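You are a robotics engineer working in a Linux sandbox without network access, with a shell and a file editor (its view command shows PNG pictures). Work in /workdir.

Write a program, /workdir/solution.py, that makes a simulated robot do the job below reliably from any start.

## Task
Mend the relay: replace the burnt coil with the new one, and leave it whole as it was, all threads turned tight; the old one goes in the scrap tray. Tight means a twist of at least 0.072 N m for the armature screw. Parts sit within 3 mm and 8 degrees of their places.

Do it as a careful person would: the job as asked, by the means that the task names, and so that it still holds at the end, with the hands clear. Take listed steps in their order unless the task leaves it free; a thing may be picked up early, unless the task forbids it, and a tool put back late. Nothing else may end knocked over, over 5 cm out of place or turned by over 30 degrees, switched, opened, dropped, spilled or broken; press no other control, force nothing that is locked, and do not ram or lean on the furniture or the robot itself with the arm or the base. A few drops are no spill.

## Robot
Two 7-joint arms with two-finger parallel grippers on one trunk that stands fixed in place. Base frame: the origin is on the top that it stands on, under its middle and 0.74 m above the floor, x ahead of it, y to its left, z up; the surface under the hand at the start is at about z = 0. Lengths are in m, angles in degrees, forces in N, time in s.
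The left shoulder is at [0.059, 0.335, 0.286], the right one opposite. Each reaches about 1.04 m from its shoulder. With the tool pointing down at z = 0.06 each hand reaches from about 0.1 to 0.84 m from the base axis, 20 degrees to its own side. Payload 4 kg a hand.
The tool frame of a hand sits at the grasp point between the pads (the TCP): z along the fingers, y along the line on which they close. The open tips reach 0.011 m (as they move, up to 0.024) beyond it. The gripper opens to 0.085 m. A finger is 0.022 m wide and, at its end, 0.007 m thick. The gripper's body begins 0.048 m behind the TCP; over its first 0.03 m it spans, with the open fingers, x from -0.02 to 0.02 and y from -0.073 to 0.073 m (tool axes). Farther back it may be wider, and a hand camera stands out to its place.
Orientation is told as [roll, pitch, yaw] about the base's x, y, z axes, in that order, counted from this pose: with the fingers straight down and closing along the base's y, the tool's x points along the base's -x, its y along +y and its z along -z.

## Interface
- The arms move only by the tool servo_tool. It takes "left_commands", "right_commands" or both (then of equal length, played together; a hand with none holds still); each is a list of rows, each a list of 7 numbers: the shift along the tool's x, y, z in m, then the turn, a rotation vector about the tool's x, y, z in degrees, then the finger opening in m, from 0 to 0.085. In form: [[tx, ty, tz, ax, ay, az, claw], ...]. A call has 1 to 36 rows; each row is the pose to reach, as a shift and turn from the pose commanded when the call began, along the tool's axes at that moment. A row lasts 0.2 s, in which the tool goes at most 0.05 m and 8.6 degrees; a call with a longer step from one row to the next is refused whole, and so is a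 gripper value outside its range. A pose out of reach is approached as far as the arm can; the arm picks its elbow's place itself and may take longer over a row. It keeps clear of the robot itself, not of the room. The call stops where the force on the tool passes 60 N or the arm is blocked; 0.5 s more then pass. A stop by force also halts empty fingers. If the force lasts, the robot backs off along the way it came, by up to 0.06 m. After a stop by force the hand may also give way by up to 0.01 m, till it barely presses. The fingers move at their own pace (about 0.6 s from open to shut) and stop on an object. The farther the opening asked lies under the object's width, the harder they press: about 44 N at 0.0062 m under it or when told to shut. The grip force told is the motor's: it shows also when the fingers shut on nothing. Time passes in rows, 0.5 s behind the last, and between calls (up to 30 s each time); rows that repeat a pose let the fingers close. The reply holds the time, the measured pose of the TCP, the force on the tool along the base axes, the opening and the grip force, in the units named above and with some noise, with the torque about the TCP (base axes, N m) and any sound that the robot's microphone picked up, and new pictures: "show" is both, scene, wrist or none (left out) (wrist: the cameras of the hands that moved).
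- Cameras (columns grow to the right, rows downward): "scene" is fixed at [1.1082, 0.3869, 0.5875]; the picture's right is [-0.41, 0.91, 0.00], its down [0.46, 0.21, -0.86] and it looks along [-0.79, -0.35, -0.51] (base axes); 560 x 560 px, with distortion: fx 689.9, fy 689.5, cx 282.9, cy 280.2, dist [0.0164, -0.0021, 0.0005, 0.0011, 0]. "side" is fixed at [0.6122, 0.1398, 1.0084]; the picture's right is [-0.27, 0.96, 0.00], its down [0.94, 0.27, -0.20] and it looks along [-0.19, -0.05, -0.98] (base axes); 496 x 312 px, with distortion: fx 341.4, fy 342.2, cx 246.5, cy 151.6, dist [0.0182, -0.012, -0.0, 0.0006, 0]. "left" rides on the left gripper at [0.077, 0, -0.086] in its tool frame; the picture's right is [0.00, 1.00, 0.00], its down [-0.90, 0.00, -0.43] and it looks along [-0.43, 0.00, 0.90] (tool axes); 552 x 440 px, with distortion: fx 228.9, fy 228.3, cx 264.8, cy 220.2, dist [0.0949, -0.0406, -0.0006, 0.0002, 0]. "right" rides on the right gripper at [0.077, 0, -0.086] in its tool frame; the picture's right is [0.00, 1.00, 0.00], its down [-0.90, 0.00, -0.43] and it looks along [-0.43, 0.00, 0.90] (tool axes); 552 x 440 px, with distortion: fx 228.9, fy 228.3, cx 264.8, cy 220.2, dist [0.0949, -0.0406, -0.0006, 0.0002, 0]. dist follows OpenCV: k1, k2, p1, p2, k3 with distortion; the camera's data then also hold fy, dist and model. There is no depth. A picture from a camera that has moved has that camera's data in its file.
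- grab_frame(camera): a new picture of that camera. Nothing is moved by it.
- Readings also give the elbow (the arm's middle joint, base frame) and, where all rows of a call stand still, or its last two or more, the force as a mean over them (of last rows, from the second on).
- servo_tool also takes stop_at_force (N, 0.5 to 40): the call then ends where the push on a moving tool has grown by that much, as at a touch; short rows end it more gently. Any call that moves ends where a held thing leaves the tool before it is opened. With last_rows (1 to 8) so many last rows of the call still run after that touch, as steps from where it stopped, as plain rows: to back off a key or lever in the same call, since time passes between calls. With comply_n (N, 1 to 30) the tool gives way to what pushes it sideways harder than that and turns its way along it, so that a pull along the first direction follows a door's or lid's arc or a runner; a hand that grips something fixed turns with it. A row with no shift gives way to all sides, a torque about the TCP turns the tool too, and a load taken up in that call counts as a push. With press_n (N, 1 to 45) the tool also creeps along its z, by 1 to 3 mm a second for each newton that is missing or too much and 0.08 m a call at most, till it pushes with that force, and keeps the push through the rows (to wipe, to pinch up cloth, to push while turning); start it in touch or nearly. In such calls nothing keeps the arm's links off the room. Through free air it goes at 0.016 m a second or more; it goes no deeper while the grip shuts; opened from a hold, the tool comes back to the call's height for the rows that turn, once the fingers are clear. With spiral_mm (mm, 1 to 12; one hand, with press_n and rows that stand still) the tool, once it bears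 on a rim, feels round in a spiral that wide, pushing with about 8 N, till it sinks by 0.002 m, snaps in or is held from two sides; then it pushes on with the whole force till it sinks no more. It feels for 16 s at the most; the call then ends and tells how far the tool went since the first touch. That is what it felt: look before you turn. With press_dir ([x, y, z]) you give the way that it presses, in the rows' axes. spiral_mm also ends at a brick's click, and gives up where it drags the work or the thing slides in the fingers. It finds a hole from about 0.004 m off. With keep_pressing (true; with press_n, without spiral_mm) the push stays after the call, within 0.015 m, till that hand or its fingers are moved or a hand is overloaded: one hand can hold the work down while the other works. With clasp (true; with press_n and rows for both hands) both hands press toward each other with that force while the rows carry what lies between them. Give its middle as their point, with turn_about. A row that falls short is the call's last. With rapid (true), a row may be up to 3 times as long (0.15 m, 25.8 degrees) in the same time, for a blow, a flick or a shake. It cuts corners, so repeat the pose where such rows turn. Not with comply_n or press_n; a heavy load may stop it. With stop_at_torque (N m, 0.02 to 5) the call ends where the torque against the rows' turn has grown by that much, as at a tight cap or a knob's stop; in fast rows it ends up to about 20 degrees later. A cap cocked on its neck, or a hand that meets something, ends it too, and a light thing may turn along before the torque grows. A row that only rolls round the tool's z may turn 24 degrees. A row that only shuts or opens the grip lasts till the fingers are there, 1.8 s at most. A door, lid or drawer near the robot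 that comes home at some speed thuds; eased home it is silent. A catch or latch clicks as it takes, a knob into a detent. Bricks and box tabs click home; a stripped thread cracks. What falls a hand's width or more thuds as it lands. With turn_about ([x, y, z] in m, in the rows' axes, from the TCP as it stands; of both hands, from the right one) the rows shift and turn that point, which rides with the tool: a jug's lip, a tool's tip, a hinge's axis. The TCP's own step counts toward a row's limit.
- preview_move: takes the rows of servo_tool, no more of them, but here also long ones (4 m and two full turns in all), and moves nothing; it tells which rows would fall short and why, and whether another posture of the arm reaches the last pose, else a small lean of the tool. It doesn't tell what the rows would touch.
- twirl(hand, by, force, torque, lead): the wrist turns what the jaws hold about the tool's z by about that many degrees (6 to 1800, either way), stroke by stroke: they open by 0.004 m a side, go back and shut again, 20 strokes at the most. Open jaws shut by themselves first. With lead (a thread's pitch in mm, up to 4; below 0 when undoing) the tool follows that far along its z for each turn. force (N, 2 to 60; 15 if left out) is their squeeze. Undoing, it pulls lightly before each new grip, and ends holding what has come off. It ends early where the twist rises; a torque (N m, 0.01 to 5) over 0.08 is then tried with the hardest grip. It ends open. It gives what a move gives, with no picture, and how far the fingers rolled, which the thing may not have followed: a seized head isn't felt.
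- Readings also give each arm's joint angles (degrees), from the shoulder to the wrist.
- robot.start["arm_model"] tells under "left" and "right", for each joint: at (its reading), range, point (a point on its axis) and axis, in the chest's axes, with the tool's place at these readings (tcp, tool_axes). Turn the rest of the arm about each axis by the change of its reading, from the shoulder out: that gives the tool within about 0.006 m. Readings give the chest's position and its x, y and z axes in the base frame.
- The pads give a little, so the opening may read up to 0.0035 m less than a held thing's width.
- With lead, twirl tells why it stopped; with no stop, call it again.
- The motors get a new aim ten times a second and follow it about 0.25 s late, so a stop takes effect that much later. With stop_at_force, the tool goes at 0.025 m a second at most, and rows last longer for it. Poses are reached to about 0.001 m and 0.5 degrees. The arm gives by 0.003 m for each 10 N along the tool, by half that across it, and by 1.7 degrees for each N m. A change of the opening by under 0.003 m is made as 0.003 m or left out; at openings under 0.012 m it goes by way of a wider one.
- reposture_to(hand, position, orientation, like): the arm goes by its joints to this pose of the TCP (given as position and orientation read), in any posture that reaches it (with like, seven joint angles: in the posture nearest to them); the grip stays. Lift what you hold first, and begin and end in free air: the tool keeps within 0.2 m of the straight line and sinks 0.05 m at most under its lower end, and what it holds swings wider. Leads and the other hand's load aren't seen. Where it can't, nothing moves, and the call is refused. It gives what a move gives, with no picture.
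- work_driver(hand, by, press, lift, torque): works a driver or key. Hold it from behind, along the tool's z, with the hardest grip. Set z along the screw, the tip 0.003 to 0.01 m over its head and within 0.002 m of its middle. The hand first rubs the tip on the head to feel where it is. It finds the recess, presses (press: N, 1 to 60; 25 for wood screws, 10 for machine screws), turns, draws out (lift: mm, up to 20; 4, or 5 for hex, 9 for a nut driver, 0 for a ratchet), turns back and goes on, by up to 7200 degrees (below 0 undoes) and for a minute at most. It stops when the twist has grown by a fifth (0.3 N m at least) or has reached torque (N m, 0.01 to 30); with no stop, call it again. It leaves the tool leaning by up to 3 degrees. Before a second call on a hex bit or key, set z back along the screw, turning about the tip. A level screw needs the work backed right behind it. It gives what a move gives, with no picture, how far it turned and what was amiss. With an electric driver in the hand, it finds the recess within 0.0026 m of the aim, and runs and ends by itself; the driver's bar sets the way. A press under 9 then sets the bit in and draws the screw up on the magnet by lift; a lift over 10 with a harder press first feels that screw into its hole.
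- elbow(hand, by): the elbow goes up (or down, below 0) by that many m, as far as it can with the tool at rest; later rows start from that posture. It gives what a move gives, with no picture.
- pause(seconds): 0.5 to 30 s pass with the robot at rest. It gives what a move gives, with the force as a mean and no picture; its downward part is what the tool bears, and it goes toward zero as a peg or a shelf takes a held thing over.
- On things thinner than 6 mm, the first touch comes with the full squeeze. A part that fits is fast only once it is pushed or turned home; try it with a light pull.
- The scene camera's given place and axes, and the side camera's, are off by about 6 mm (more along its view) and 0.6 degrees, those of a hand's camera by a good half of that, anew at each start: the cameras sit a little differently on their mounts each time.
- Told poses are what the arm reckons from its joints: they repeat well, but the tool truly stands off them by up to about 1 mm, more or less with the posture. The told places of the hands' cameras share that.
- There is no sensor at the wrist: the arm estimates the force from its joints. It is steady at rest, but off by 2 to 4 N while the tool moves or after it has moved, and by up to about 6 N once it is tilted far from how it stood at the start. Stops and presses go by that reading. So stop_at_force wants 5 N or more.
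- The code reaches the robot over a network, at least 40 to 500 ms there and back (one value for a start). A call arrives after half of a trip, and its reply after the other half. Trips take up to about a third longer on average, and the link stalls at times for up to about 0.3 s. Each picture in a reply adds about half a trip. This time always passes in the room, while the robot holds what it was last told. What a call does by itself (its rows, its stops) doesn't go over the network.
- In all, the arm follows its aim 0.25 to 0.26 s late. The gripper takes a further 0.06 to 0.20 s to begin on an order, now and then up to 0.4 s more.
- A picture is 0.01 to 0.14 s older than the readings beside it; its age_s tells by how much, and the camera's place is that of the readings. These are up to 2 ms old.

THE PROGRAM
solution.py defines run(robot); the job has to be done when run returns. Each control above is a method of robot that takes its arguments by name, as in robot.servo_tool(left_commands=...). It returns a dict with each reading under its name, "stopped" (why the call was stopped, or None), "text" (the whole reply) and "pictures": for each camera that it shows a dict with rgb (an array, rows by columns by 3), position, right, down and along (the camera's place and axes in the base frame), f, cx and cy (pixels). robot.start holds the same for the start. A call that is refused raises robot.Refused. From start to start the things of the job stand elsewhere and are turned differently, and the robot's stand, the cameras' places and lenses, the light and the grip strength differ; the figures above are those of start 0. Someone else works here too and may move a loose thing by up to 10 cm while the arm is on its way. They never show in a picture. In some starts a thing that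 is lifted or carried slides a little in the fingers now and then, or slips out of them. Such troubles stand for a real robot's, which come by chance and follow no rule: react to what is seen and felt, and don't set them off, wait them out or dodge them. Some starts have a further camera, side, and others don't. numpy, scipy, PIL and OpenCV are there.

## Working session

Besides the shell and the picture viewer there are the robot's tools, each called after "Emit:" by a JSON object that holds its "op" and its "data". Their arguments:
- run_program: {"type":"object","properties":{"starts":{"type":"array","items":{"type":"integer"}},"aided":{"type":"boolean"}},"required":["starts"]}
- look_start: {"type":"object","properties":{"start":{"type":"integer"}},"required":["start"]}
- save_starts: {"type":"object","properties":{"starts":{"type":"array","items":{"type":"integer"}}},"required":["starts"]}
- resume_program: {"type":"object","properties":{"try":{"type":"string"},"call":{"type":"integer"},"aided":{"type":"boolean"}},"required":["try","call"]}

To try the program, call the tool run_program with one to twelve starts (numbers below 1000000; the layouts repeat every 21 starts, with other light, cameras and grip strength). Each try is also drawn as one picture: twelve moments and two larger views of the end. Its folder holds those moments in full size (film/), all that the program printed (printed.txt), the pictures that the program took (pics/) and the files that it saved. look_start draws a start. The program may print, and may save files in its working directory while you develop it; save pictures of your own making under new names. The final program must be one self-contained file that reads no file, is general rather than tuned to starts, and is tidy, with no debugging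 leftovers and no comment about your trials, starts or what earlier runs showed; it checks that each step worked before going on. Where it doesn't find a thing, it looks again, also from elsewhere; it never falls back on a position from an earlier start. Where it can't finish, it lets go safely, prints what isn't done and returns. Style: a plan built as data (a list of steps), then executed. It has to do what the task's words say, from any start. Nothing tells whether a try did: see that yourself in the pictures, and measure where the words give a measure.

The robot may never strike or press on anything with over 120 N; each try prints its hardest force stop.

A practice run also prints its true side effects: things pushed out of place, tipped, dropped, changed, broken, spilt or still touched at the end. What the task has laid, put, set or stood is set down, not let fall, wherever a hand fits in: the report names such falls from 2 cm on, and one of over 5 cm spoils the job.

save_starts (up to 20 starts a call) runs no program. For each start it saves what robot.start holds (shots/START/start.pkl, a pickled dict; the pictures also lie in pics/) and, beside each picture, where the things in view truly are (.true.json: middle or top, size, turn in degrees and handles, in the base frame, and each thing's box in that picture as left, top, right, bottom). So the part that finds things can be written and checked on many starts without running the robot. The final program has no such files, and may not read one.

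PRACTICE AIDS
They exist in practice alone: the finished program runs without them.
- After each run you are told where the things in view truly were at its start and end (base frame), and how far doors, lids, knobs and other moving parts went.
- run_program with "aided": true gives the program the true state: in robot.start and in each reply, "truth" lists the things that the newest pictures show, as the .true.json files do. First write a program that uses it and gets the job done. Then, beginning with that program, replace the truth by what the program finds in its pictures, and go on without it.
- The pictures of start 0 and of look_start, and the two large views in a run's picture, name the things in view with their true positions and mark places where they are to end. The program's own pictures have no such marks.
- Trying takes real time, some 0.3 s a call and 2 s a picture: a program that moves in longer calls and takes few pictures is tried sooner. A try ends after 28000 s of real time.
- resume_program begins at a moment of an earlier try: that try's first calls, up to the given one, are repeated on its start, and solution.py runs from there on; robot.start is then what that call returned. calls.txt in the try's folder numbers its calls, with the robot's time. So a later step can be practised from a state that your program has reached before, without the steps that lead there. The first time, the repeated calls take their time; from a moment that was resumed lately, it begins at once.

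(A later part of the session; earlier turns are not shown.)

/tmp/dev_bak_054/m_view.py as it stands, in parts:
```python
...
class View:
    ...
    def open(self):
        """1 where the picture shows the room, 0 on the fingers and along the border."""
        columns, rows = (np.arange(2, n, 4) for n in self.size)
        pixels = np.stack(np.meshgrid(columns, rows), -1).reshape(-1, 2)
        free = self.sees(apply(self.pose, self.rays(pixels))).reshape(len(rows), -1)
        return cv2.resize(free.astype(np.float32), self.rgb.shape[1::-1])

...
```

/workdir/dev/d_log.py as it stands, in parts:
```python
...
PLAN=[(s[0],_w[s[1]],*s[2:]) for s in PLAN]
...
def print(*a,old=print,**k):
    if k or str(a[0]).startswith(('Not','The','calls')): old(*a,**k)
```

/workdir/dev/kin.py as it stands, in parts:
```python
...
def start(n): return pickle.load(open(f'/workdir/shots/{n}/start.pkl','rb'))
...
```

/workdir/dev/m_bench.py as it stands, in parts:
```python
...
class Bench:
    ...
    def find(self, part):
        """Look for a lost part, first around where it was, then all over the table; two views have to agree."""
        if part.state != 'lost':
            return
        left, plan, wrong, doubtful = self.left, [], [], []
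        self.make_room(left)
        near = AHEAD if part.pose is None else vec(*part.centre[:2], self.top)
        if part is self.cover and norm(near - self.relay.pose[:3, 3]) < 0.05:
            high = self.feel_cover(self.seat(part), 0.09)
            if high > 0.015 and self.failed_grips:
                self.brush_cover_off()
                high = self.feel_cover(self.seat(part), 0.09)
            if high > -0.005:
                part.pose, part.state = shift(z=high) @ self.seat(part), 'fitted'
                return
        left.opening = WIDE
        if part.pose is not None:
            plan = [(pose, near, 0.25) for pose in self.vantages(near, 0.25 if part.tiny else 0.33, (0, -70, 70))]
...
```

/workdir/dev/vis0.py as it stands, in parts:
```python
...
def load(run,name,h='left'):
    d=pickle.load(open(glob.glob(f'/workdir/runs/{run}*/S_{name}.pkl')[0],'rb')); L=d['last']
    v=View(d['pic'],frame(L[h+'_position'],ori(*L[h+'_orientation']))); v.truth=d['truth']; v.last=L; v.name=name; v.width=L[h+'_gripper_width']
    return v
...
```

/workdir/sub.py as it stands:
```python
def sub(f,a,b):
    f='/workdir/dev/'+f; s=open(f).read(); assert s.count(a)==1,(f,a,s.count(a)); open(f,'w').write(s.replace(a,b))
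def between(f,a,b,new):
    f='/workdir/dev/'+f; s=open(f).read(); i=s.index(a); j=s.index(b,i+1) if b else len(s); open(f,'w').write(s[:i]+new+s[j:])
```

```bash
cd /workdir; cat dev/m_job.py | head -c 29000
```

```text
# ---------------------------------------------------------------- the job

SCREW_X = -0.025
HEAD = vec(SCREW_X, 0, 0.086)
# The top of the undone screw's head in the armature's frame: standing on its post, and hanging free.
STANDING_HEAD, HANGING_HEAD = vec(-0.033, 0, 0.0115), vec(-0.033, 0, 0.0065)
PLATE_HOLE = vec(-0.033, 0, 0.003)
# How far the head rises at least till the screw is out of its thread.
THREAD = 0.0035
TIP = vec(0, 0, 0.168)
AIMS = 0.001 * np.array([(0, 0), (1, 0), (-1, 0), (0, 1), (0, -1), (0, 0), (2, 0), (-2, 0), (0, 2), (0, -2)])


class Job(Bench):
    """The steps of the repair. Each one can be begun again after a setback."""

    def __init__(self, robot):
        super().__init__(robot)
        self.driver_place = self.tab_trust = self.head_picture = self.tight_head = self.watch_error = None
        self.driver_out = self.screw_out = self.snapped = False
        self.head = HEAD[2]

    def survey(self):
        left = self.left
        self.make_room(left)
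        self.overviews = []
        for station in STATIONS:
            left.go(station)
            self.overviews.append(left.look())
        self.spot_out(self.relay, self.overviews)
        views = self.overviews + self.measure(left)[::4]
        for part in (self.cover, self.armature, self.burnt):
            part.pose, part.state = self.seat(part), 'fitted'
        for part in (self.tray, self.driver, self.coil):
            self.spot_out(part, views)

    def spot_out(self, part, views):
        part.lose()
        if not self.accept(part, *best_of(self.search(part, view, AHEAD, 0.6) for view in views)):
            self.find(part)

    def measure_relay(self):
        self.measure(self.left)
        self.measure(self.right)

    # ------------------------------------------------------------ the parts

    def lift(self, part):
        """Take a part in the left hand and draw it off what it stands on."""
        left = self.left
        self.find(part)
        screwed_on = part is self.armature and part.state == 'fitted'
        self.pick(left, part)
        if not screwed_on:
            left.slide(0.012, 0.002)
            return
        if self.head_picture is None:
            self.head_picture = head_section(left.view, apply(self.seat(part), STANDING_HEAD))
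        gripped = left.pose
        stopped = left.slide(0.012, 0.001, stop_at_force=8)['stopped']
        if not stopped:
            self.review_hold(left)
        if stopped or apply(inv(self.relay.pose) @ left.pose @ left.held, (-0.033, 0, 0))[2] < 0.08:
            left.advance(gripped)
            self.release(left, 'fitted', self.seat(part))
            raise Unscrew('the screw still holds the armature')

    def set_aside(self, name):
        part = self.parts[name]
        for _ in range(4):
            if part.state == 'parked' and (part is self.cover or not self.fallen(part)):
                return
            self.lift(part)
            self.set_down(self.left)
        raise Retry(f'the {name} does not stand')

    def ready_coil(self):
        """Stand the new coil on the table, and turn its frame so that its tabs are on the y sides."""
        left, coil = self.left, self.coil
        if coil.state == 'fitted' or coil.state == 'parked' and not self.fallen(coil) and self.tab_trust is not None:
            return
        self.tab_trust = None
        self.set_aside(coil.name)
        contrast, first = {}, 225 + wrap(heading(coil.pose) - 225, 90)
        for yaw in (first, first + 90):
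            goals = [left.aimed(apply(coil.pose, (0, 0, 0.015)), 0.17, facing(0, -pitch, yaw + back))
                     for pitch in (40, 25) for back in (0, 180)]
            goal = goals[self.best(left, goals, WIDE, None)]
            goal[2, 3] += max(self.relief(None, 0.01).sunk(apply(goal, hand_points(WIDE))) + 0.01, 0)
            left.go(goal)
            view = left.look()
            if self.follow(coil, view) > 0.01 or coil.state != 'parked':
                raise Retry('the new coil has been moved')
            side = 90 * round(heading(inv(coil.pose) @ goal) / 90)
            contrast[side % 180] = tab_contrast(view, coil.pose @ turn(z=side)) + 0.03
        left.back_off(0.04)
        self.tab_trust = min(abs(math.log(contrast[90] / contrast[0])), 2)
        if contrast[0] > contrast[90]:
            coil.pose = coil.pose @ turn(z=90)

    def in_tray(self, part):
        point = apply(inv(self.tray.pose), part.centre)
        return (abs(point) < (0.055, 0.04, 0.04)).all()

    def scrap_coil(self):
        left, burnt, tray = self.left, self.burnt, self.tray
        self.find(tray)
        self.find(burnt)
        if self.in_tray(burnt):
            return
        if burnt.state != 'fitted':
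            self.set_aside(burnt.name)
        self.lift(burnt)

        def place():
            square = flat(*tray.pose[:3, 3], wrap(heading(tray.pose), 180)) @ shift(0.015, 0, 0.004)
            return self.facing_left_arm(square)

        via = [down((self.relay.pose[0, 3] - 0.09, self.relay.pose[1, 3], 0.1), 180)]
        for _ in range(3):
            self.carry(left, *via, shift(z=0.04) @ place() @ inv(left.held))
            via = []
            if self.follow(tray, left.look()) < 0.008:
                break
        if abs(self.bring(left, place())) > 0.009:
            tray.lose()
            raise Retry('the burnt coil did not reach the floor of the tray')
        self.follow(burnt, self.release(left, 'parked', place()))
        if not self.in_tray(burnt):
            raise Retry('the burnt coil is not in the tray')

    def facing_left_arm(self, place):
        """The place of a held part that is the same both ways round, the way that has the camera on the far side."""
        return place if (place @ inv(self.left.held))[0, 0] > 0 else place @ turn(z=180)

    def too_high(self, place):
        return (self.left.pose @ self.left.held - place)[2, 3]

    def seen_too_high(self, place):
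        """How far above its place the held part shows, whether or not it has slid in the fingers."""
        part, view = self.left.part, self.left.look()
        starts = ranked(part, view, [shift(z=rise) @ place for rise in (0, 0.003, 0.006)], 0.003)
        _, pose = best_of(refine(part, view, start, (0.002, 0.002, 0.003, 0, 0, 0)) for _, start in starts)
        return (pose - place)[2, 3]

    def confirm_seated(self, part, place):
        self.follow(part, self.release(self.left, 'fitted', place))
        miss = inv(place) @ part.pose
        if part.state != 'fitted' or norm(miss[:2, 3]) > 0.0027 or abs(heading(miss)) > 6:
            part.state = 'loose'
            raise Retry(f'the {part.name} does not sit in its place')

    def fit_coil(self):
        left, coil = self.left, self.coil
        self.find(coil)
        if coil.state == 'fitted':
            return
        self.ready_coil()
        self.lift(coil)
        seat = self.facing_left_arm(self.seat(coil))
        if self.bring(left, seat) > 0.003:
            left.press(8, spiral_mm=4)
        left.press(12)
        if self.too_high(seat) > 0.0025 and self.seen_too_high(seat) > 0.004:
            self.tab_trust -= 1.5
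            if self.tab_trust < 0:
                self.tab_trust, left.held = 1, left.held @ turn(z=90)
            raise Retry('the new coil does not go into its socket')
        self.confirm_seated(coil, seat)

    def lay_screw(self):
        """Find the fallen screw from close by, and tip it over if it stands on its head."""
        left, screw = self.left, self.screw
        if screw.pose is None:
            screw.pose = self.relay.pose @ shift(y=0.1)
        for _ in range(5):
            self.find(screw)
            left.opening = WIDE
            left.go(left.aimed(screw.centre, 0.16, left.leaning(screw.centre)))
            if self.accept(screw, *self.search(screw, left.look(), screw.centre, 0.1)):
                if screw.pose[2, 2] > -0.9:
                    return
                self.lift(screw)
                tilted = turn(y=-50) @ down((0, 0, 0), 180) @ left.held
                place = self.spot(left, frame((0, 0, 0.005) - apply(tilted, (0, 0, screw.high[2]))) @ tilted, [])
                self.carry(left, place @ inv(left.held))
                left.move(place @ inv(left.held), rest=1)
                left.let_go()
                left.back_off(0.05)
            screw.lose()
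        raise Retry('the screw does not lie on its side')

    def replace_screw(self):
        """Stand the fallen screw in the hole of the fitted armature, with the hand nearly level."""
        left, screw = self.left, self.screw
        self.lay_screw()
        self.lift(screw)
        if abs(left.held[1, 2]) > 0.5:
            raise Retry('the screw has to be taken by its head')
        place = self.seat(self.armature) @ frame(STANDING_HEAD) @ shift(z=-screw.high[2])
        goals = [place @ turn(z=yaw) @ inv(left.held) for yaw in (-90, -70, -110)]
        goal = goals[self.best(left, goals, left.width, screw)]
        left.go(shift(z=0.025) @ goal)
        if left.lower(goal) > 0.002:
            left.press(6, spiral_mm=3, press_dir=(-left.pose[2, :3]).tolist())
        if self.too_high(place) > 0.0025:
            left.slide(0.015, 0.002)
            self.armature.lose()
            raise Retry('the screw does not go into the armature')
        left.room = left.width + 0.006
        left.let_go()
        screw.lose()
        self.screw_out = False
        left.slide(0.03, 0.002)

    def tip_armature(self):
        """Tip the armature low over the table: a toppled screw slides off, one that hangs in its hole stays."""
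        left, screw = self.left, self.screw
        self.lift(self.armature)
        tilts = [shift(z=0.012) @ turn(y=-angle) @ shift(0.041) for angle in (0, 30, 60, 30, 0)]
        place = self.spot(left, tilts[2], []) @ inv(tilts[2])
        goals = [place @ tilt @ inv(left.held) for tilt in tilts]
        self.carry(left, goals[0])
        left.move(*goals[:3], rest=5)
        left.move(*goals[3:])
        screw.pose, screw.state = place, 'loose'
        self.set_down(left)

    def seen_head(self, view, near):
        """Where the upright screw's head shows on the level of a point near it, or None."""
        if self.head_picture is None:
            return None
        score, head = head_from_above(view, near, self.head_picture)
        return head if score > 0.5 + 20 * norm(head - near) else None

    def head_off(self, hole):
        """How far sideways from the hole in its post the screw of the held armature shows, or None."""
        view, near = self.left.look(), apply(self.armature.pose, HANGING_HEAD)
        head = None if self.screw_out else self.seen_head(view, vec(*near[:2], max(near[2], hole[2])))
        return None if head is None else (head - hole) * (1, 1, 0)

    def post_hole(self, seat):
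        """Where the screw's head is to stand, by the hole in its post as that shows past the held armature."""
        left, mouth = self.left, apply(seat, STANDING_HEAD * (1, 1, 0))
        view = left.look(seat @ shift(0.011, 0, 0.016) @ inv(left.held), step=0.004)
        score, hole = hole_from_above(view, mouth, 0.004)
        return (hole if score > 0.8 and norm(hole - mouth) < 0.0015 else mouth) + STANDING_HEAD * (0, 0, 1)

    def lead_screw_in(self, goal, hole):
        """Bring the screw, which hangs loose in the held armature, into the hole in its post; tells whether it went."""
        left = self.left

        def aim():
            for tolerance in np.geomspace(0.00016, 0.0008, 20):
                off = self.head_off(hole)
                if off is None:
                    off, tolerance = (apply(self.armature.pose, HANGING_HEAD) - hole) * (1, 1, 0), 0.0005
                error = vec(0, 0, goal[2, 3] + 0.0093 - left.pose[2, 3]) - off
                if norm(error[:2]) < tolerance and abs(error[2]) < 0.001:
                    break
                left.hop(0.8 * error)

        def sinks_to(height):
            left.slide(goal[2, 3] + height - left.pose[2, 3], 0.0005)
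            off = self.head_off(hole)
            return off is None or norm(off) < 0.0015

        left.move(shift(z=0.016) @ goal, shift(z=0.0093) @ goal, step=0.003, rest=1)
        for _ in range(4):
            aim()
            if all(sinks_to(height) for height in (0.006, 0.0047)):
                return True
            left.slide(goal[2, 3] + 0.0093 - left.pose[2, 3], 0.001)
        return False

    def sink_round_screw(self, goal):
        """Lower the armature onto its posts. If the screw is wedged in it, it is left to slip into place by itself."""
        left = self.left
        over = at_height(goal, left.pose[2, 3])
        if norm((over - left.pose)[:3, 3]) > 0.0035:
            left.press(10)
            return True
        left.move(over, step=0.0005)
        left.settle(over)
        return left.touch_down(goal[2, 3]) < 0.003

    def fit_armature(self):
        self.find(self.armature)
        if self.armature.state != 'fitted':
            self.lay_armature_on()
        if self.screw_out:
            self.replace_screw()

    def check_hole(self):
        view, pose = self.left.view, self.armature.pose
        empty = hole_from_above(view, apply(pose, PLATE_HOLE), 0.0055)[0] > 0.8
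        self.screw_out = bool(empty and self.seen_head(view, apply(pose, STANDING_HEAD)) is None)

    def lay_armature_on(self):
        left, armature = self.left, self.armature
        self.set_aside(armature.name)
        self.pick(left, armature)
        self.check_hole()
        left.slide(0.012, 0.002)
        if left.held[0, 0] > 0:
            raise Retry('the armature has to be taken from its other end')
        seat = self.seat(armature)
        goal, hole = self.hover(left, seat), self.post_hole(seat)
        if self.screw_out:
            lies = left.lower(goal) < 0.003
        else:
            lies = self.lead_screw_in(goal, hole) and self.sink_round_screw(goal)
        off = self.head_off(hole)
        if not lies or off is not None and norm(off) > 0.002:
            left.slide(0.012, 0.001)
            raise Retry('the armature does not lie on its posts with the screw standing in its hole')
        self.confirm_seated(armature, seat)
        self.check_hole()

    def snap(self, forces):
        self.snapped = any('heard: snap' in self.left.press(force)['text'] for force in forces)

    def fit_cover(self):
        left, cover = self.left, self.cover
        if self.snapped:
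            return
        self.lift(cover)
        if left.held[2, 2] > -0.95:
            raise Retry('the cover has to be stood up first')
        seat = self.facing_left_arm(self.seat(cover))
        if self.bring(left, seat) > 0.004:
            left.press(8, spiral_mm=5)
        if self.too_high(seat) > 0.008:
            raise Retry('the cover does not go over the relay')
        self.snap((15, 23, 30))
        if not self.snapped and self.too_high(seat) > 0.004:
            raise Retry('the cover does not go onto the base')
        self.release(left, 'fitted', seat)
        if not self.snapped:
            self.push_cover_home()

    def push_cover_home(self):
        """Press on the cover's top with the shut fingers."""
        left = self.left
        touch = self.seat(self.cover) @ down((0, 0, self.cover.high[2] + SHUT_TIPS), 180)
        left.opening = 0
        left.move(shift(z=0.03) @ touch, rest=4)
        left.advance(shift(z=-0.003) @ touch)
        self.snap((20, 35, 45))
        high = (left.pose - touch)[2, 3]
        left.slide(0.04, 0.01)
        if not self.snapped and high > 0.001:
            raise Retry('the cover does not snap on')

    # ------------------------------------------------------------ the driver

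    @property
    def wielding(self):
        """Whether the left hand holds the driver from behind."""
        return self.left.part is self.driver and self.left.held[2, 2] > 0.75

    @property
    def meeting(self):
        """The right hand's pose while the hands pass the driver."""
        return frame((0.35, self.relay.pose[1, 3] + 0.15, 0.15), rot(0, 0, 8) @ rot(45, 0, 0) @ facing(0, 0, 90))

    def hand_over(self, giver, taker, goal, held):
        taker.move(goal @ shift(z=-0.06), rest=1)
        arrived = taker.advance(goal)
        if arrived:
            taker.settle(goal)
        giver.check_hold()
        if not (arrived and taker.close(HANDLE_WIDTH)):
            raise Retry(f'the {taker.side} hand did not get hold of the driver')
        taker.take(self.driver, held)
        giver.let_go()

    def fetch_driver(self):
        """The right hand picks the driver up across its handle and passes it to the left one."""
        left, right, driver = self.left, self.right, self.driver
        self.find(driver)
        goals, opening, _ = self.grips(right, driver)
        propped = norm(lean_of(driver.pose @ inv(driver.rests[0]))) > 6 or driver.centre[2] > self.top + 0.022
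        if self.driver_out and (propped or self.best(right, goals, opening, driver, APPROACH) > 0):
            self.return_driver()
        lying = driver.pose @ inv(driver.rests[0])
        driver.pose, driver.state = flat(*lying[:2, 3], self.top, heading(lying)) @ driver.rests[0], 'parked'
        self.pick(right, driver)
        if self.driver_place is None:
            self.driver_place = right.pose @ right.held
        self.driver_out = True
        right.slide(0.01, 0.002)
        right.rise(0.15)
        right.travel(self.meeting)
        right.settle(self.meeting)
        self.review_hold(right)
        take = right.pose @ right.held @ inv(driver_in_hand(TIP))
        left.opening = 0.05
        left.travel(take @ shift(z=-0.1))
        self.hand_over(right, left, take, driver_in_hand(TIP))
        right.back_off(0.12)

    def over_screw(self, height, roll=150, aim=(0, 0)):
        """The left hand's pose that has the driver's tip at this height above the table."""
        return self.relay.pose @ down((SCREW_X + aim[0], aim[1], height), roll) @ frame(-self.left.held[:3, 3])

    @property
    def lookout(self):
        """The right hand's pose from which its camera sees the screw and the driver's tip from the side."""
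        return self.relay.pose @ flat(SCREW_X, 0, 0.15, 202) @ shift(0.07) @ turn(y=30) @ down((0, 0, 0), 180)

    @property
    def watching(self):
        return self.wielding and norm((self.right.pose - self.lookout)[:3, 3]) < 0.02

    def watch_screw(self):
        right = self.right
        if not self.watching:
            right.opening = WIDE
            right.rise(0.15)
            right.travel(self.lookout @ shift(z=-0.11))
            right.move(self.lookout)

    def peek(self):
        """The right camera's view from there, set right by where it first showed the screw's head."""
        view, near = self.right.look(), apply(self.relay.pose, HEAD)
        if self.watch_error is None:
            score, head = head_from_side(view, near)
            if score < 0.7:
                raise Retry('the head of the screw does not show')
            self.watch_error = (head - near) * (1, 1, 0)
            self.head = self.tight_head = head[2] - self.top
        view.tool = frame(-self.watch_error) @ view.tool
        return view

    def screw_stands(self, view):
        """Whether the screw's head shows upright over its hole; if so its height is noted.

        An empty hole looks like a head that is right down, so the head must not have sunk all at once.
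        """
        near = apply(self.relay.pose, HEAD)
        score, head = head_from_side(view, near)
        height = head[2] - self.top
        stands = score > 0.7 and norm((head - near)[:2]) < 0.002 and height > self.head - 0.003
        if stands:
            self.head = height
        return stands

    def gauge_tip(self, sense):
        """Hold the driver over the screw and measure with the right camera where its tip is in the left hand."""
        left = self.left
        self.watch_screw()
        if norm((left.pose - self.over_screw(0.13))[:2, 3]) > 0.05:
            left.move(shift(z=0.05) @ left.pose)
            left.travel(self.over_screw(0.135, 112))
        left.rise(self.over_screw(0.125)[2, 3])
        for height, rolls in ((0.125, (112,)), (0.112, (150 - 85 * sense, 150, 150 + 85 * sense))):
            sightings = []
            for roll in rolls:
                left.move(self.over_screw(height, roll), rest=2)
                sightings.append((self.peek(), left.pose))
            score, tip = locate_tip(sightings, left.held[:3, 3])
            if score > 0.24:
                left.held = driver_in_hand(tip)
        if score < 0.24 or norm(tip[:2]) > 0.01:
            self.return_driver()
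            raise Retry('the driver does not sit straight in the fingers')

    def return_driver(self):
        """Lay the driver back where it was taken from, out of whichever hand, or from where it has fallen."""
        left, right, driver = self.left, self.right, self.driver
        if not self.driver_out:
            return
        if self.wielding:
            lying = inv(DRIVER_GRIP) @ driver.rests[0]
            offer = self.meeting @ lying @ inv(driver_in_hand(TIP))
            left.rise(self.over_screw(0.13)[2, 3])
            left.travel(shift(z=0.05) @ offer)
            slid = TIP - left.held[:3, 3]
            closer = min(slid[2], 0.008)
            left.move(offer @ shift(0.28 * slid[0], 0.28 * slid[1], closer), rest=1)
            right.opening = WIDE
            right.back_off(0.11)
            right.travel(self.meeting @ shift(z=-0.12))
            self.hand_over(left, right, self.meeting, shift(x=closer - slid[2]) @ lying)
            left.move(left.pose @ shift(z=-0.1), step=0.03)
        elif right.part is None:
            self.find(driver)
            driver.state = 'loose'
            if self.bother(right, driver, self.grips)[0]:
                self.lift(driver)
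                self.set_down(left)
            self.pick(right, driver)
        self.make_room(right)
        if right.pose[2, 3] > 0.1:
            right.travel(at_height(self.driver_place @ inv(right.held), 0.15))
        self.bring(right, self.driver_place)
        self.follow(driver, self.release(right, 'parked', self.driver_place))
        if norm(driver.centre - apply(self.driver_place, driver.middle)) > 0.025:
            raise Retry('the driver does not lie in its place')
        self.driver_out = False

    def stroke(self, sense, force):
        """Press the tip into the screw and turn it half way round; tells whether it has come up tight."""
        left, tip = self.left, self.left.held[:3, 3]
        wrist, hover = left.read('joint angles')[6], left.pose[2, 3]

        def twist(degrees, rows, torque):
            steps = [STILL] * 6 + [turn(z=sense * degrees * (i + 1) / rows) for i in range(rows)]
            stop = {'stop_at_torque': torque} if sense > 0 else {}
            return 'torque' in (left.send(steps, press_n=force, turn_about=tip.tolist(), **stop)['stopped'] or '')

        nearly_down = sense > 0 and self.head < self.tight_head + 0.0008
        tight = twist(90 if nearly_down else 179.9, 22, 0.3) and twist(24, 12, 0.25)
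        left.slide(hover - left.pose[2, 3], 0.003)
        back = np.clip(left.arm.sense * (wrist - left.read('joint angles')[6]), -179.9, 179.9)
        left.send([turn(z=back * min(i + 1, 9) / 9) for i in range(10)])
        return tight

    def strokes(self, sense):
        """Work the screw under the right camera's eye, for as long as it stands in its hole.

        Gives, stroke by stroke, the rises of its head and whether it is tight.
        """
        left, rises, stalls, misses, doubts, tight, known = self.left, [], 0, 0, 0, False, None
        for _ in range(90):
            if known is None:
                self.gauge_tip(sense)
            goal = self.over_screw(self.head + 0.007, 150 + 90 * sense, AIMS[stalls % len(AIMS)])
            left.move(goal, step=0.01, rest=1)
            left.settle(goal, left.held[:3, 3])
            view = self.peek()
            off = tip_off(view, left.pose, left.held[:3, 3])
            expected, slack = (0, vec(0.0018, 0.003) + 0.001 * doubts) if known is None else (known, (0.0009, 0.003))
            if (abs(off - expected) > slack).any():
                doubts, known = doubts + (known is None), None
                continue
            if known is None:
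                doubts, known = 0, off
            if not self.screw_stands(view):
                known, misses = None, misses + 1
                if misses > 2:
                    return
                continue
            rises.append(self.head - self.tight_head)
            yield rises, tight
            if len(rises) > 5 and sense * (rises[-6] - rises[-1]) < 0.0005:
                rises, stalls = rises[-1:], stalls + 1
                if sense > 0 and rises[-1] > 0.8 * THREAD and stalls > 2:
                    raise Unscrew('the screw does not find its thread')
            tight = self.stroke(sense, min(6 + 2 * stalls, 12))
        raise Retry('the screw does not follow the driver')

    def undo_screw(self):
        if not self.wielding:
            self.find(self.armature)
            if self.armature.state != 'fitted':
                return
            self.fetch_driver()
        for rises, _ in self.strokes(-1):
            if len(rises) > 3 and rises[-1] > THREAD and rises[-1] - rises[-4] < 0.0004:
                self.head_picture = None
                return

    def tighten_screw(self):
        if not self.wielding:
            self.find(self.armature)
            if self.armature.state != 'fitted' or self.screw_out:
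                self.return_driver()
                self.fit_armature()
            self.fetch_driver()
        was_tight = False
        for rises, tight in self.strokes(1):
            if tight and was_tight:
                if rises[-1] > 0.0012:
                    raise Unscrew('the screw binds before it is down')
                return
            was_tight = tight
        self.return_driver()
        self.tip_armature()
        raise Retry('the screw does not stand in its hole')

    # ------------------------------------------------------------ setbacks and the end

    def recover(self):
        """Draw the empty hands back, and put down what the hands hold but for a driver that is at work."""
        for hand in (self.right, self.left):
            if hand.part is None and hand.pose[2, 3] < 0.22 and not self.watching:
                if hand.opening == 0:
                    hand.let_go()
                hand.back_off(0.12)
        if self.driver.state == 'lost' and self.armature.state == 'fitted' and self.head > 0.087:
            self.armature.lose()
        if self.right.part:
            self.return_driver()
        if self.left.part and not self.wielding:
            self.set_down(self.left)

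    def clear_hands(self):
        self.make_room(self.left)
        self.make_room(self.right)

    def give_up(self):
        """Put down whatever the hands hold and raise them."""
        def lay_down(hand):
            if hand.part:
                hand.advance(at_height(hand.pose, self.top + 0.025))
                hand.let_go()
            hand.rise(SAFE_HEIGHT)

        for action in (self.recover, self.return_driver, lambda: lay_down(self.left), lambda: lay_down(self.right)):
            try:
                action()
            except Exception as trouble:
                print(f'letting go: {trouble}')


PLAN = [
    ('look the table over', Job.survey),
    ('take the cover off', Job.set_aside, 'cover'),
    ('measure the open relay', Job.measure_relay),
    ('undo the armature screw', Job.undo_screw),
    ('put the screwdriver back', Job.return_driver),
    ('stand the new coil ready', Job.ready_coil),
    ('take the armature off', Job.set_aside, 'armature'),
    ('put the burnt coil in the scrap tray', Job.scrap_coil),
    ('fit the new coil', Job.fit_coil),
    ('put the armature on', Job.fit_armature),
    ('tighten the armature screw', Job.tighten_screw),
    ('put the screwdriver back again', Job.return_driver),
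    ('snap the cover on', Job.fit_cover),
    ('take the hands clear', Job.clear_hands),
]
MOST_SETBACKS = 20


def run(robot):
    job, setbacks = Job(robot), [0] * len(PLAN)
    index, troubled = 0, False
    while index < len(PLAN):
        text, action, *arguments = PLAN[index]
        try:
            if troubled:
                job.recover()
            action(job, *arguments)
            index, troubled = index + 1, False
        except Exception as trouble:
            print(f'{text}: {trouble}')
            setbacks[index] += 1
            if isinstance(trouble, Stuck) or setbacks[index] > MOST_SETBACKS:
                job.give_up()
                print('Not done:', '; '.join(step[0] for step in PLAN[index:]))
                return
            if isinstance(trouble, Unscrew):
                index = [step[1] for step in PLAN].index(Job.u
```

```bash
cd /workdir; cat dev/x_drop.py dev/x_dc.py; cat dev/x_short.py; cat mk; cat dev/d_log.py | head -80
```

```text
# ---- development only: open the fingers on the way, to practise picking things up again
D.rng=None; D.carries={}
@patch(Hand,'play')
def _(old,s,poses,*a,**k):
    names=[f.name for f in traceback.extract_stack()]
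    if not(s.part and 'carry' in names and norm((poses[-1]-s.pose)[:2,3])>.06 and s.part.name in DROPS): return old(s,poses,*a,**k)
    j=D.job; D.rng=D.rng or np.random.default_rng(int(abs(j.relay.pose[0,3]+j.coil.pose[1,3])*1e7)%99991); rng=D.rng
    key=s.part.name,any(n in names for n in('fit_cover','fit_armature','fit_coil'))
    near=min(norm((p-j.relay.pose)[:2,3]) for p in(poses[0],poses[-1]))<.04
    if key in D.carries or not near: return old(s,poses,*a,**k)
    D.carries[key]=rng.random()<DROPS[s.part.name][key[1]] or key[1] and not D.carries.get((key[0],False))
    if not D.carries[key]: return old(s,poses,*a,**k)
    n=int(rng.integers(len(poses)//6,len(poses)-3)); part=s.part; way=poses[:n]; tail=poses[n:n+3]
    roll=rng.choice([0,1,1])*rng.choice([-1,1])*rng.uniform(30,50)*(norm((poses[n]-j.relay.pose)[:2,3])>.05)
    if roll:
        def tilted(p,u): return shift(z=.02*min(3*u,1))@p@turn(x=roll*u)
        way=way+[tilted(poses[n-1],u) for u in np.linspace(0,1,9)]; tail=[tilted(p,1) for p in tail]
    log('DROP',part.name,n,len(poses),'roll',round(roll),(poses[n]-j.relay.pose)[:3,3]*1e3)
    m=max(len(way)-6,0); old(s,way[:m]); base=way[m-1] if m else s.pose
    rows=[[float(v) for v in(*(inv(base)@T)[:3,3],*rotvec(inv(base)@T),o)] for T,o in[(T,0) for T in way[m:]]+[(T,min(s.width+.025,WIDE)) for T in tail+tail[-1:]*2]]
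    s.link.call('servo_tool',left_commands=rows); part.pose=s.pose@s.held; s.part=None; part.lose()
    raise Slipped(f'the {part.name} was dropped')
DROPS={'cover':(1,1)}
PLAN=[PLAN[0],PLAN[1],PLAN[-2],PLAN[-1]]
MOST_SETBACKS=9
MOST_SETBACKS=10
#!/bin/bash
# mk [dev]: build solution.py
cd /workdir; cat dev/m_{geom,hand,shape,view,parts,find,bench,job}.py > solution.py
[ -n "$1" ] && cat "${@/#/dev/}" >> solution.py
python -m py_compile solution.py && wc -l solution.py; python -m pyflakes solution.py 2>/dev/null | grep -v "redefinition"
python dev/smoke.py


# ---- development only: logging against the truth
import pickle, traceback
np.set_printoptions(precision=2,suppress=True,linewidth=220)
class D: calls=0; t=0; truth={}; fresh=set(); n=0; tag=''; f=open('log.txt','w'); job=None; rest={}; last=''; leaning=False
TN={'screw':'armature screw','cover':'relay cover','armature':'relay armature','burnt coil':'burnt coil','new coil':'coil','driver':'cross screwdriver','tray':'scrap tray'}
def log(*a): print(f'[{D.calls} t{D.t:.0f}]',*a,file=D.f,flush=True)
def note(rep):
    t=rep.get('truth') or []
    if isinstance(t,dict): t=t['things']
    for x in t:
        if 'centre' not in x: continue
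        n=x['name']; D.truth[n]=x; c=vec(*x['centre'])
        h=next((h for h in((D.job.left,D.job.right) if D.job else()) if h.part and TN[h.part.name]==n),None)
        if h:
            o=apply(inv(h.pose),c); old=D.rest.get((n,h.side)); D.rest.pop(n,None)
            if old is None or np.abs(o-old).max()>.0026:
                log('INHAND' if old is None else 'SLIDE',n,h.side,o*1e3,'belief',apply(h.held,h.part.middle)*1e3,'yaw',x['yaw'],'tilt',x['tilt'],'z',c[2]); D.rest[n,h.side]=o
        else:
            D.rest.pop((n,'left'),None); D.rest.pop((n,'right'),None); old=D.rest.get(n)
            if n=='armature screw':
                if abs(x['tilt']-D.leaning)>12: log('SCREW',x['centre'],'tilt',x['tilt']); D.leaning=x['tilt']
            elif old is None or np.abs(c-old).max()>.004:
                log('AT' if old is None else 'MOVED',n,x['centre'],'yaw',x['yaw'],'tilt',x['tilt'])
                D.rest[n]=c
def err(part,pose):
    t=D.truth.get(TN.get(part.name))
    if t is None or pose is None: return ''
    lying=pose@inv(part.rests[0])
    return f"err {(apply(pose,part.middle)-t['centre'])*1e3} yaw {wrap(heading(lying)-t['yaw'],min(part.period,180)):.1f} tilt {math.degrees(math.acos(np.clip(lying[2,2],-1,1))):.0f}/{t['tilt']}"
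def patch(cls,name):
    def deco(f):
        old=getattr(cls,name); setattr(cls,name,lambda s,*a,**k:f(old,s,*a,**k))
    return deco
D.states=open('states.pkl','wb')
def snapshot(j):
    return dict(parts={k:(p.state,p.pose) for k,p in j.parts.items()},job={k:v for k,v in vars(j).items() if isinstance(v,(int,float,np.ndarray,type(None),np.floating))},
        hands={h.side:dict({k:v for k,v in vars(h).items() if k not in('link','arm','view')},part=h.part and h.part.name) for h in(j.left,j.right)},index=D.index)
D.index=0
@patch(Link,'call')
def _(old,s,name,**k):
    if D.job: pickle.dump((D.calls,snapshot(D.job)),D.states); D.states.flush()
    try: rep=old(s,name,**k)
    except s.robot.Refused as e:
        log('REFUSED',name,str(e)[:200]); raise
    D.calls+=1; D.t=rep['time_s']; note(rep)
    odd=[l for l in rep['text'].split('\n') if l.strip() and not l.startswith(('left_','right_','chest','time_s','stopped in','picture','truth')) and not any(w in l for w in('joints allow','hardest press','stops so far'))]
    if odd and name!='reposture_to' or any('heard' in l for l in odd): log('TEXT',[l[:160] for l in odd])
    if 'stop_at_torque' in k and rep['stopped']: log('STOPPED torque',rep['stopped'][:20],rep['left_wrist_torque'],rep['left_joint angles'][6])
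    elif rep['stopped'] and not('stop_at_force' in k and 'as much as was asked' in rep['stopped']): log('STOPPED',rep['stopped'][:170])
    return rep
@patch(View,'__init__')
def _(old,s,pic,hand):
    old(s,pic,hand); D.n+=1; pic=dict(pic); pic['rgb']=cv2.imencode('.png',pic['rgb'])[1]
    name=[f.name for f in traceback.extract_stack() if f.name not in('_','<lambda>','look','__init__','<genexpr>')][-1]; s.name=D.last=f'{D.n:03d}_{name}'
    state={p.name:(p.state,p.pose) for p in D.job.parts.values()}
    pickle.dump(dict(pic=pic,side=hand.side,last={k:v for k,v in hand.link.readings.items() if k not in('pictures','text','truth')},truth=dict(D.truth),mount=hand.mount,offset=hand.offset,state=state,held=hand.held,part=hand.part and hand.part.name),open(f'S_{s.name}.pkl','wb'))
@patch(Job,'__init__')
def _(old,s,robot): old(s,robot); D.job=s; note(robot.start); pickle.dump({k:robot.start[k] for k in('arm_model','chest position')},open('model.pkl','wb'))
@patch(Bench,'match')
def _(old,s,part,view,pose):
    r=old(s,part,view,pose); log(' match',part.name,part.state,view.name,f'{r[0]:.2f} d',(apply(r[1],part.middle)-apply(pose,part.middle))*1e3,err(part,r[1])); return r
@patch(Bench,'search')
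def _(old,s,part,view,*a):
    r=old(s,part,view,*a); log(' search',part.name,view.name,f'{r[0]:.2f}',None if r[1] is None else apply(r[1],part.middle)*1e3,err(part,r[1])); return r
@patch(Bench,'measure')
def _(old,s,h):
    r=old(s,h); log(' measure',h.side,s.relay.pose[:3,3]*1e3,f'{heading(s.relay.pose):.2f}','offset',h.offset*1e3); return r
@patch(Bench,'spot')
def _(old,s,h,o,t):
    r=old(s,h,o,t); log(' spot',h.part.name,r[:3,3]*1e3,round(heading(r))); return r
@patch(Bench,'review_hold')
def _(old,s,h):
    b=h.held; old(s,h)
    if h.part is s.driver: log(' hold',D.last,f'{h.view.likeness(h.part,h.pose@h.held)[0]:.2f}',err(h.part,h.pose@h.held))
    if h.held is not b: log(' REVIEW',h.part.name,D.last,(apply(h.held,h.part.middle)-apply(b,h.part.middle))*1e3,rotvec(h.held@inv(b)),err(h.part,h.pose@h.held))
@patch(Hand,'touch_down')
def _(old,s,g):
    r=old(s,g); log(' lower',s.part and s.part.name,f'{r*1e3:.1f}',s.pose[:2,3]*1e3,'q',np.round(s.read('joint angles')),s.part and err(s.part,s.pose@s.held)); return r
```

```bash
cd /workdir; cat dev/m_hand.py; tail -8 dev/m_job.py
```

```text
# ---------------------------------------------------------------- motion

WIDE = 0.085
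SHUT_TIPS = 0.024
SAFE_HEIGHT = 0.18


def above_all(pose):
    return at_height(pose, max(pose[2, 3], SAFE_HEIGHT))


class Link:
    """The robot's controls and its newest readings."""

    def __init__(self, robot):
        self.robot, self.readings = robot, robot.start

    def call(self, control, **arguments):
        reply = getattr(self.robot, control)(**arguments)
        self.readings = reply
        return reply


class Hand:
    """One arm with its gripper and camera. Poses are given as the left arm reckons them."""

    def __init__(self, link, side):
        self.link, self.side = link, side
        self.arm = Arm(link.robot.start, side)
        self.offset = np.zeros(3)
        picture = link.robot.start['pictures'][side]
        axes = Rotation.from_matrix(np.array([picture[k] for k in ('right', 'down', 'along')]).T).as_matrix()
        self.mount = inv(self.pose) @ frame(picture['position'], axes)
        self.opening = self.room = WIDE
        self.part = self.held = self.held_width = self.view = None

    def read(self, name):
        return self.link.readings[f'{self.side}_{name}']

    @property
    def pose(self):
        return frame(self.read('position') - self.offset, facing(*self.read('orientation')))

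    @property
    def width(self):
        return self.read('gripper_width')

    def reaches(self, goal):
        """Whether the arm can take this pose, with its wrist clear of the other arm's foot."""
        wrist = apply(goal, np.outer((0.1, 0.2, 0.31), (0, 0, -1)))
        gaps = np.linalg.norm(wrist[:, :2] - self.arm.shoulder[:2] * (1, -1), axis=1)
        return gaps.min() > 0.16 and self.arm.posture(goal) is not None

    def cramped(self, goal):
        """Whether the wrist is close to the shoulder at this pose, or the tool points back at it."""
        away = apply(goal, (0, 0, -0.31)) - self.arm.shoulder
        return norm(away) < 0.31 or goal[:2, 2] @ away[:2] < -0.45 * norm(away[:2])

    def check_hold(self):
        if self.part:
            self.part.pose = self.pose @ self.held
            narrower = self.width < max(self.held_width - 0.006, self.held_width / 2)
            if narrower or 'left the tool' in (self.link.readings['stopped'] or ''):
                part, self.part = self.part, None
                part.lose()
                raise Slipped(f'the {part.name} slipped from the {self.side} hand')

    def send(self, steps, **options):
        rows = [[float(v) for v in (*D[:3, 3], *rotvec(D), self.opening)] for D in steps]
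        reply = self.link.call('servo_tool', **{f'{self.side}_commands': rows}, **options)
        self.check_hold()
        return reply

    def path(self, goals, step=None, degrees=8):
        """Eased straight legs through the goals, rolling the way that the wrist has room for."""
        step = step or (0.025 if self.part else 0.045)
        at, wrist, poses = self.pose, self.read('joint angles')[6], []
        for goal in goals:
            R = at[:3, :3].T @ goal[:3, :3]
            roll = twist_about_z(R)
            swing = rotvec(R @ rot(0, 0, -roll))
            if abs(wrist + self.arm.sense * roll) > 200:
                roll -= math.copysign(360, roll)
            wrist += self.arm.sense * roll
            way = goal[:3, 3] - at[:3, 3]
            count = math.ceil(1.3 * max(norm(way) / step, math.hypot(norm(swing), roll) / degrees, 0.5))
            for u in np.linspace(0, 1, count + 1)[1:]:
                u -= 0.3 * math.sin(2 * math.pi * u) / (2 * math.pi)
                poses.append(frame(at[:3, 3] + u * way, at[:3, :3] @ rot(*(u * swing)) @ rot(0, 0, u * roll)))
            at = goal
        return poses

    def play(self, poses, show=None, **options):
        base = self.pose
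        while poses:
            n = 1
            while n < min(36, len(poses)) and norm(rotvec(inv(base) @ poses[n])) < 170:
                n += 1
            rows, poses = poses[:n], poses[n:]
            if show and not poses:
                options['show'] = show
            reply = self.send([inv(base) @ T for T in rows], **options)
            base = rows[-1]
            if reply['stopped']:
                raise Retry(f'the {self.side} hand was stopped: {reply["stopped"]}')

    def move(self, *goals, step=None, rest=0, **options):
        """Through the goals, and once more to the last one if the hand ends off it."""
        for way in (goals, goals[-1:]):
            self.play(self.path(way, step) + [goals[-1]] * rest, **options)
            miss = inv(goals[-1]) @ self.pose
            if norm(miss[:3, 3]) < 0.006 and norm(rotvec(miss)) < 3:
                return
        raise Retry(f'the {self.side} hand fell short of its goal')

    def travel(self, goal):
        """Through free air to a pose, ending with the elbow up."""
        joints = self.arm.posture(goal)
        if joints is None:
            raise Retry(f'a pose is out of the {self.side} hand\'s reach')
        twin = wrap(joints * (1, 1, 1, 1, 1, -1, 1) + (0, 0, 0, 0, 180, 0, 180))
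        if abs(joints[5]) < 40 and abs(twin[4::2]).max() < 165:
            joints = min(joints, twin, key=lambda q: norm(q - self.read('joint angles')))
        self.take_posture(goal, joints)

    def unbend(self):
        """If the wrist is bent backward, draw the arm in to its own side and there bring it through straight."""
        roll, bend, spin = self.read('joint angles')[4:]
        if bend < 0:
            for joints in (vec(20, -8, 0, 100, roll, bend, spin), vec(20, 0, 0, 105, roll / 2, 15, spin / 2)):
                self.take_posture(self.arm.forward(joints)[0], joints)

    def take_posture(self, goal, joints):
        angles = Rotation.from_matrix(goal[:3, :3] @ DOWN).as_euler('xyz', degrees=True)
        try:
            reply = self.link.call('reposture_to', hand=self.side, position=(goal[:3, 3] + self.offset).tolist(),
                                   orientation=angles.tolist(), like=joints.tolist())
        except self.link.robot.Refused:
            self.move(goal)
            return
        self.check_hold()
        if reply['stopped']:
            raise Retry(f'the {self.side} arm was stopped: {reply["stopped"]}')

    def rise(self, height):
        if self.pose[2, 3] < height - 0.002:
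            self.play(self.path([at_height(self.pose, height)]))

    def back_off(self, distance):
        self.play(self.path([self.pose @ shift(z=-distance)], 0.02))

    def go(self, goal):
        """Up, across above everything, and down to a pose."""
        self.rise(SAFE_HEIGHT)
        self.travel(above_all(goal))
        if goal[2, 3] < SAFE_HEIGHT:
            self.move(goal)

    def settle(self, goal, point=(0, 0, 0), tolerance=0.0004):
        """Bring a point that rides with the tool to where it is at the goal."""
        for _ in range(3):
            error = apply(goal, point) - apply(self.pose, point)
            if not tolerance < norm(error) < 0.01:
                break
            self.send([frame(self.pose[:3, :3].T @ error * 0.8)] * 3)

    def hop(self, way):
        """A very small shift, made in an arc so that the joints do not stick."""
        axes = self.pose[:3, :3]
        self.send([frame(axes.T @ (way + (0, 0, up / 1000))) for up in (3, 6, 6, 5, 4, 3, 2, 1, 0)])

    def slide(self, rise, step, **options):
        """Straight up or down."""
        way = self.pose[2, :3] * rise
        count = int(np.clip(math.ceil(abs(rise) / step), 1, 36))
        return self.send([frame(way * (i + 1) / count) for i in range(count)], **options)

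    def advance(self, goal):
        """Straight to a pose that is turned as the tool is, unless something is in the way."""
        way = (inv(self.pose) @ goal)[:3, 3]
        count = int(np.clip(math.ceil(norm(way) / 0.004), 1, 36))
        return not self.send([frame(way * (i + 1) / count) for i in range(count)], stop_at_force=8)['stopped']

    def lower(self, goal):
        """Set the held part down where it should touch at the goal; gives how far above that the hand ends."""
        over = shift(z=0.013) @ goal
        if self.pose[2, 3] < goal[2, 3] + 0.02 or self.advance(over):
            self.settle(over, apply(self.held, self.part.middle))
        return self.touch_down(goal[2, 3])

    def touch_down(self, height):
        """Sink till something is felt, which is expected at this height; gives how far above that the hand ends."""
        high = self.pose[2, 3] - height
        for _ in range(4 + int(max(high, 0) / 0.03)):
            stopped = self.slide(-min(high + 0.012, 0.03), 0.001, stop_at_force=5)['stopped']
            before, high = high, self.pose[2, 3] - height
            if high < -0.009 or stopped and not 0.002 < high < before - 0.001:
                break
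        return high

    def press(self, force, **options):
        return self.send([STILL] * 5, press_n=force, **options)

    def close(self, width, spare=0.0045):
        """Shut the fingers on something of this width, or open them again; tells whether it was there."""
        self.room, self.opening = self.opening, 0
        self.send([STILL] * 2)
        gripped, self.held_width = -0.0065 < self.width - width < spare, min(self.width, width + 0.004)
        if not gripped:
            self.let_go()
        return gripped

    def close_in(self, goal, width):
        """Centre the open fingers on something that must not be jolted, and bring them up to it in small steps."""
        for _ in range(3):
            error = (goal - self.pose)[:3, 3]
            if abs(error @ goal[:3, 1]) < 0.0003:
                break
            self.hop(0.8 * error)
        rows = [[0, 0, 0, 0, 0, 0, width + spare] for spare in (0.0085, 0.0053, 0.0021, -0.0011) for _ in range(2)]
        self.link.call('servo_tool', **{f'{self.side}_commands': rows})

    def take(self, part, held):
        self.part, self.held = part, held
        part.state = 'held'

    def let_go(self):
        self.opening, self.part = self.room, None
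        self.send([STILL] * 2)

    def look(self, *goals, **options):
        if goals:
            self.move(*goals, rest=2, show='wrist', **options)
        else:
            self.send([STILL] * 2, show='wrist')
        self.view = View(self.link.readings['pictures'][self.side], self)
        return self.view

    def aimed(self, target, distance, axes):
        """The tool pose with these axes whose camera has the target in the middle of its picture."""
        return frame(target - axes @ apply(self.mount, (0, 0, distance)), axes)

    def leaning(self, target, lean=None, roll=0):
        """Tool axes that point down and away from the shoulder; with no roll the camera is on the far side."""
        away = target[:2] - self.arm.shoulder[:2]
        if lean is None:
            lean = np.interp(norm(away), (0.64, 0.877, 0.93, 0.98), (0, 45, 45, 66))
        return facing(0, -lean, math.degrees(math.atan2(away[1], away[0]))) @ rot(0, 0, 180 + roll)
            if isinstance(trouble, Stuck) or setbacks[index] > MOST_SETBACKS:
                job.give_up()
                print('Not done:', '; '.join(step[0] for step in PLAN[index:]))
                return
            if isinstance(trouble, Unscrew):
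                index = [step[1] for step in PLAN].index(Job.undo_screw)
            troubled = True
    print('The relay is mended.')
```

```bash
cd /workdir; cat > /tmp/e5.py <<'E'
from sub import *
sub('m_bench.py',"if high > 0.015 and self.failed_grips:","if high > 0.005 and self.failed_grips:")
E
./py /tmp/e5.py; ls shots | head -30; python - <<'E'
import pickle
for s in (4,8,10,12):
    d=pickle.load(open(f'/workdir/shots/{s}/start.pkl','rb')); print(s,d['left_position'],d['right_position'])
E
sed -n 80,140p dev/d_log.py
```

```text
0
1
10
11
12
13
14
15
16
17
18
19
2
21
3
4
5
6
7
8
9
4 [0.3798, 0.2601, 0.3495] [0.3627, -0.0998, 0.3454]
8 [0.4131, 0.2005, 0.3583] [0.4493, -0.0965, 0.3203]
10 [0.4595, 0.2898, 0.3237] [0.4291, -0.1652, 0.3274]
12 [0.3911, 0.2415, 0.3043] [0.455, -0.0647, 0.2772]
    r=old(s,g); log(' lower',s.part and s.part.name,f'{r*1e3:.1f}',s.pose[:2,3]*1e3,'q',np.round(s.read('joint angles')),s.part and err(s.part,s.pose@s.held)); return r
def _head(view,near,model,old=head_from_above):
    r=old(view,near,model); t=D.truth.get('armature screw'); hole=apply(D.job.seat(D.job.armature),STANDING_HEAD)
    log(' head',view.name,f'{r[0]:.2f} off',(r[1]-near)[:2]*1e3,'to hole',(r[1]-hole)*1e3,*(('true',(t['centre']-hole)[:2]*1e3,t['foot_top_z'],t['tilt']) if t else())); return r
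head_from_above=_head
def _hole(view,near,span,old=hole_from_above):
    r=old(view,near,span); log(' hole',view.name,f'{r[0]:.2f}',(r[1]-near)[:2]*1e3); return r
hole_from_above=_hole
def _side(view,near,old=head_from_side):
    r=old(view,near); t=D.truth.get('armature screw')
    log(' side',view.name,f'{r[0]:.2f} h {(r[1][2]-D.job.top)*1e3:.1f} u {(r[1]-near)@upright_axes(view,near)[0]*1e3:.1f}',*(('true',t['foot_top_z'][1],t['tilt']) if t else())); return r
head_from_side=_side
@patch(Job,'seen_too_high')
def _(old,s,p):
    r=old(s,p); log(' seen high',D.last,r*1e3,s.too_high(p)*1e3,err(s.left.part,p)); return r
@patch(Hand,'press')
def _(old,s,f,**k):
    r=old(s,f,**k); log(' press',f,k,s.pose[:3,3]*1e3,s.read('wrist_force')); return r
@patch(Hand,'close')
def _(old,s,*w):
    r=old(s,*w); log(' close',s.side,r,s.held_width,s.read('wrist_force'),s.read('orientation'),'q',np.round(s.read('joint angles'))); return r
@patch(Job,'stroke')
def _(old,s,sense,force):
    S='armature screw'; a=D.truth.get(S,{}).get('yaw',0); r=old(s,sense,force); t=D.truth.get(S)
    log(' stroke',sense,force,f'head {s.head*1e3:.1f}',r,*(('d',(-sense*(t['yaw']-a))%360,'top',t['foot_top_z'][1]) if t else())); return r
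def _tip(sightings,tip,old=locate_tip):
    r=old(sightings,tip); t=D.truth.get(TN['driver'])
    log(' tip' if len(sightings)>1 else ' peek',sightings[-1][0].name[:3],f'{r[0]:.2f}',(r[1]-TIP)*1e3,'true',t and round((apply(inv(sightings[-1][1]),t['centre'])[2]+.1023-.168)*1e3,1)); return r
locate_tip=_tip
def _off(view,tool,tip,old=tip_off):
    r=old(view,tool,tip); t=D.truth.get(TN['driver'])
    if tool[2,3]-tip[2]<.104: log(' off',view.name[:3],r*1e3,'true',t and round((tip[2]-apply(inv(tool),t['centre'])[2]-.1023)*1e3,1))
    return r
tip_off=_off
def _tabs(view,side,old=tab_contrast):
    r=old(view,side); t=D.truth.get('coil'); log(' tabs',view.name,f'{r:.3f}','true side',t and abs(round(wrap(heading(side)-t['yaw'],180)))); return r
tab_contrast=_tabs
def _cal(*a,old=calibrate):
    r=old(*a); log(' calibrate',f'{r[0]:.2f}'); return r
calibrate=_cal
def _step(text,f):
    def g(job,*a):
        log('==',text)
        try: return f(job,*a)
        except Exception as e:
            log('TROUBLE',type(e).__name__,e,[f'{x.name}:{x.lineno}' for x in traceback.extract_tb(e.__traceback__) if x.name not in('_','<lambda>','g')]); raise
    return g
_w={}
for _s in PLAN:
    if _s[1] not in _w: _w[_s[1]]=_step(_s[1].__name__,_s[1])
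PLAN=[(s[0],_w[s[1]],*s[2:]) for s in PLAN]
Job.undo_screw=_w[Job.undo_screw]; Job.recover=_step('recover',Job.recover)
def run(robot,old=run):
    old(robot); log('END',{n:(t['centre'],t['yaw'],t['tilt']) for n,t in D.truth.items()}); print('calls',D.calls,'time',D.t)
def print(*a,old=print,**k):
    if k or str(a[0]).startswith(('Not','The','calls')): old(*a,**k)
```

```bash
cd /workdir; cat > dev/x_da.py <<'E'
DROPS={'armature':(.5,1)}
MOST_SETBACKS=8
def run(robot,old=run):
    if any(abs(robot.start['left_position'][0]-x)+abs(robot.start['left_position'][1]-y)<.0012 for x,y in((.3798,.2601),(.4131,.2005),(.4595,.2898),(.3911,.2415))):
        DROPS.clear(); DROPS['cover']=(1,1); PLAN[:]=[PLAN[0],PLAN[1],PLAN[-2],PLAN[-1]]
    old(robot)
E
./mk d_log.py x_drop.py x_da.py
```

```text
2401 solution.py
smoke ok
```

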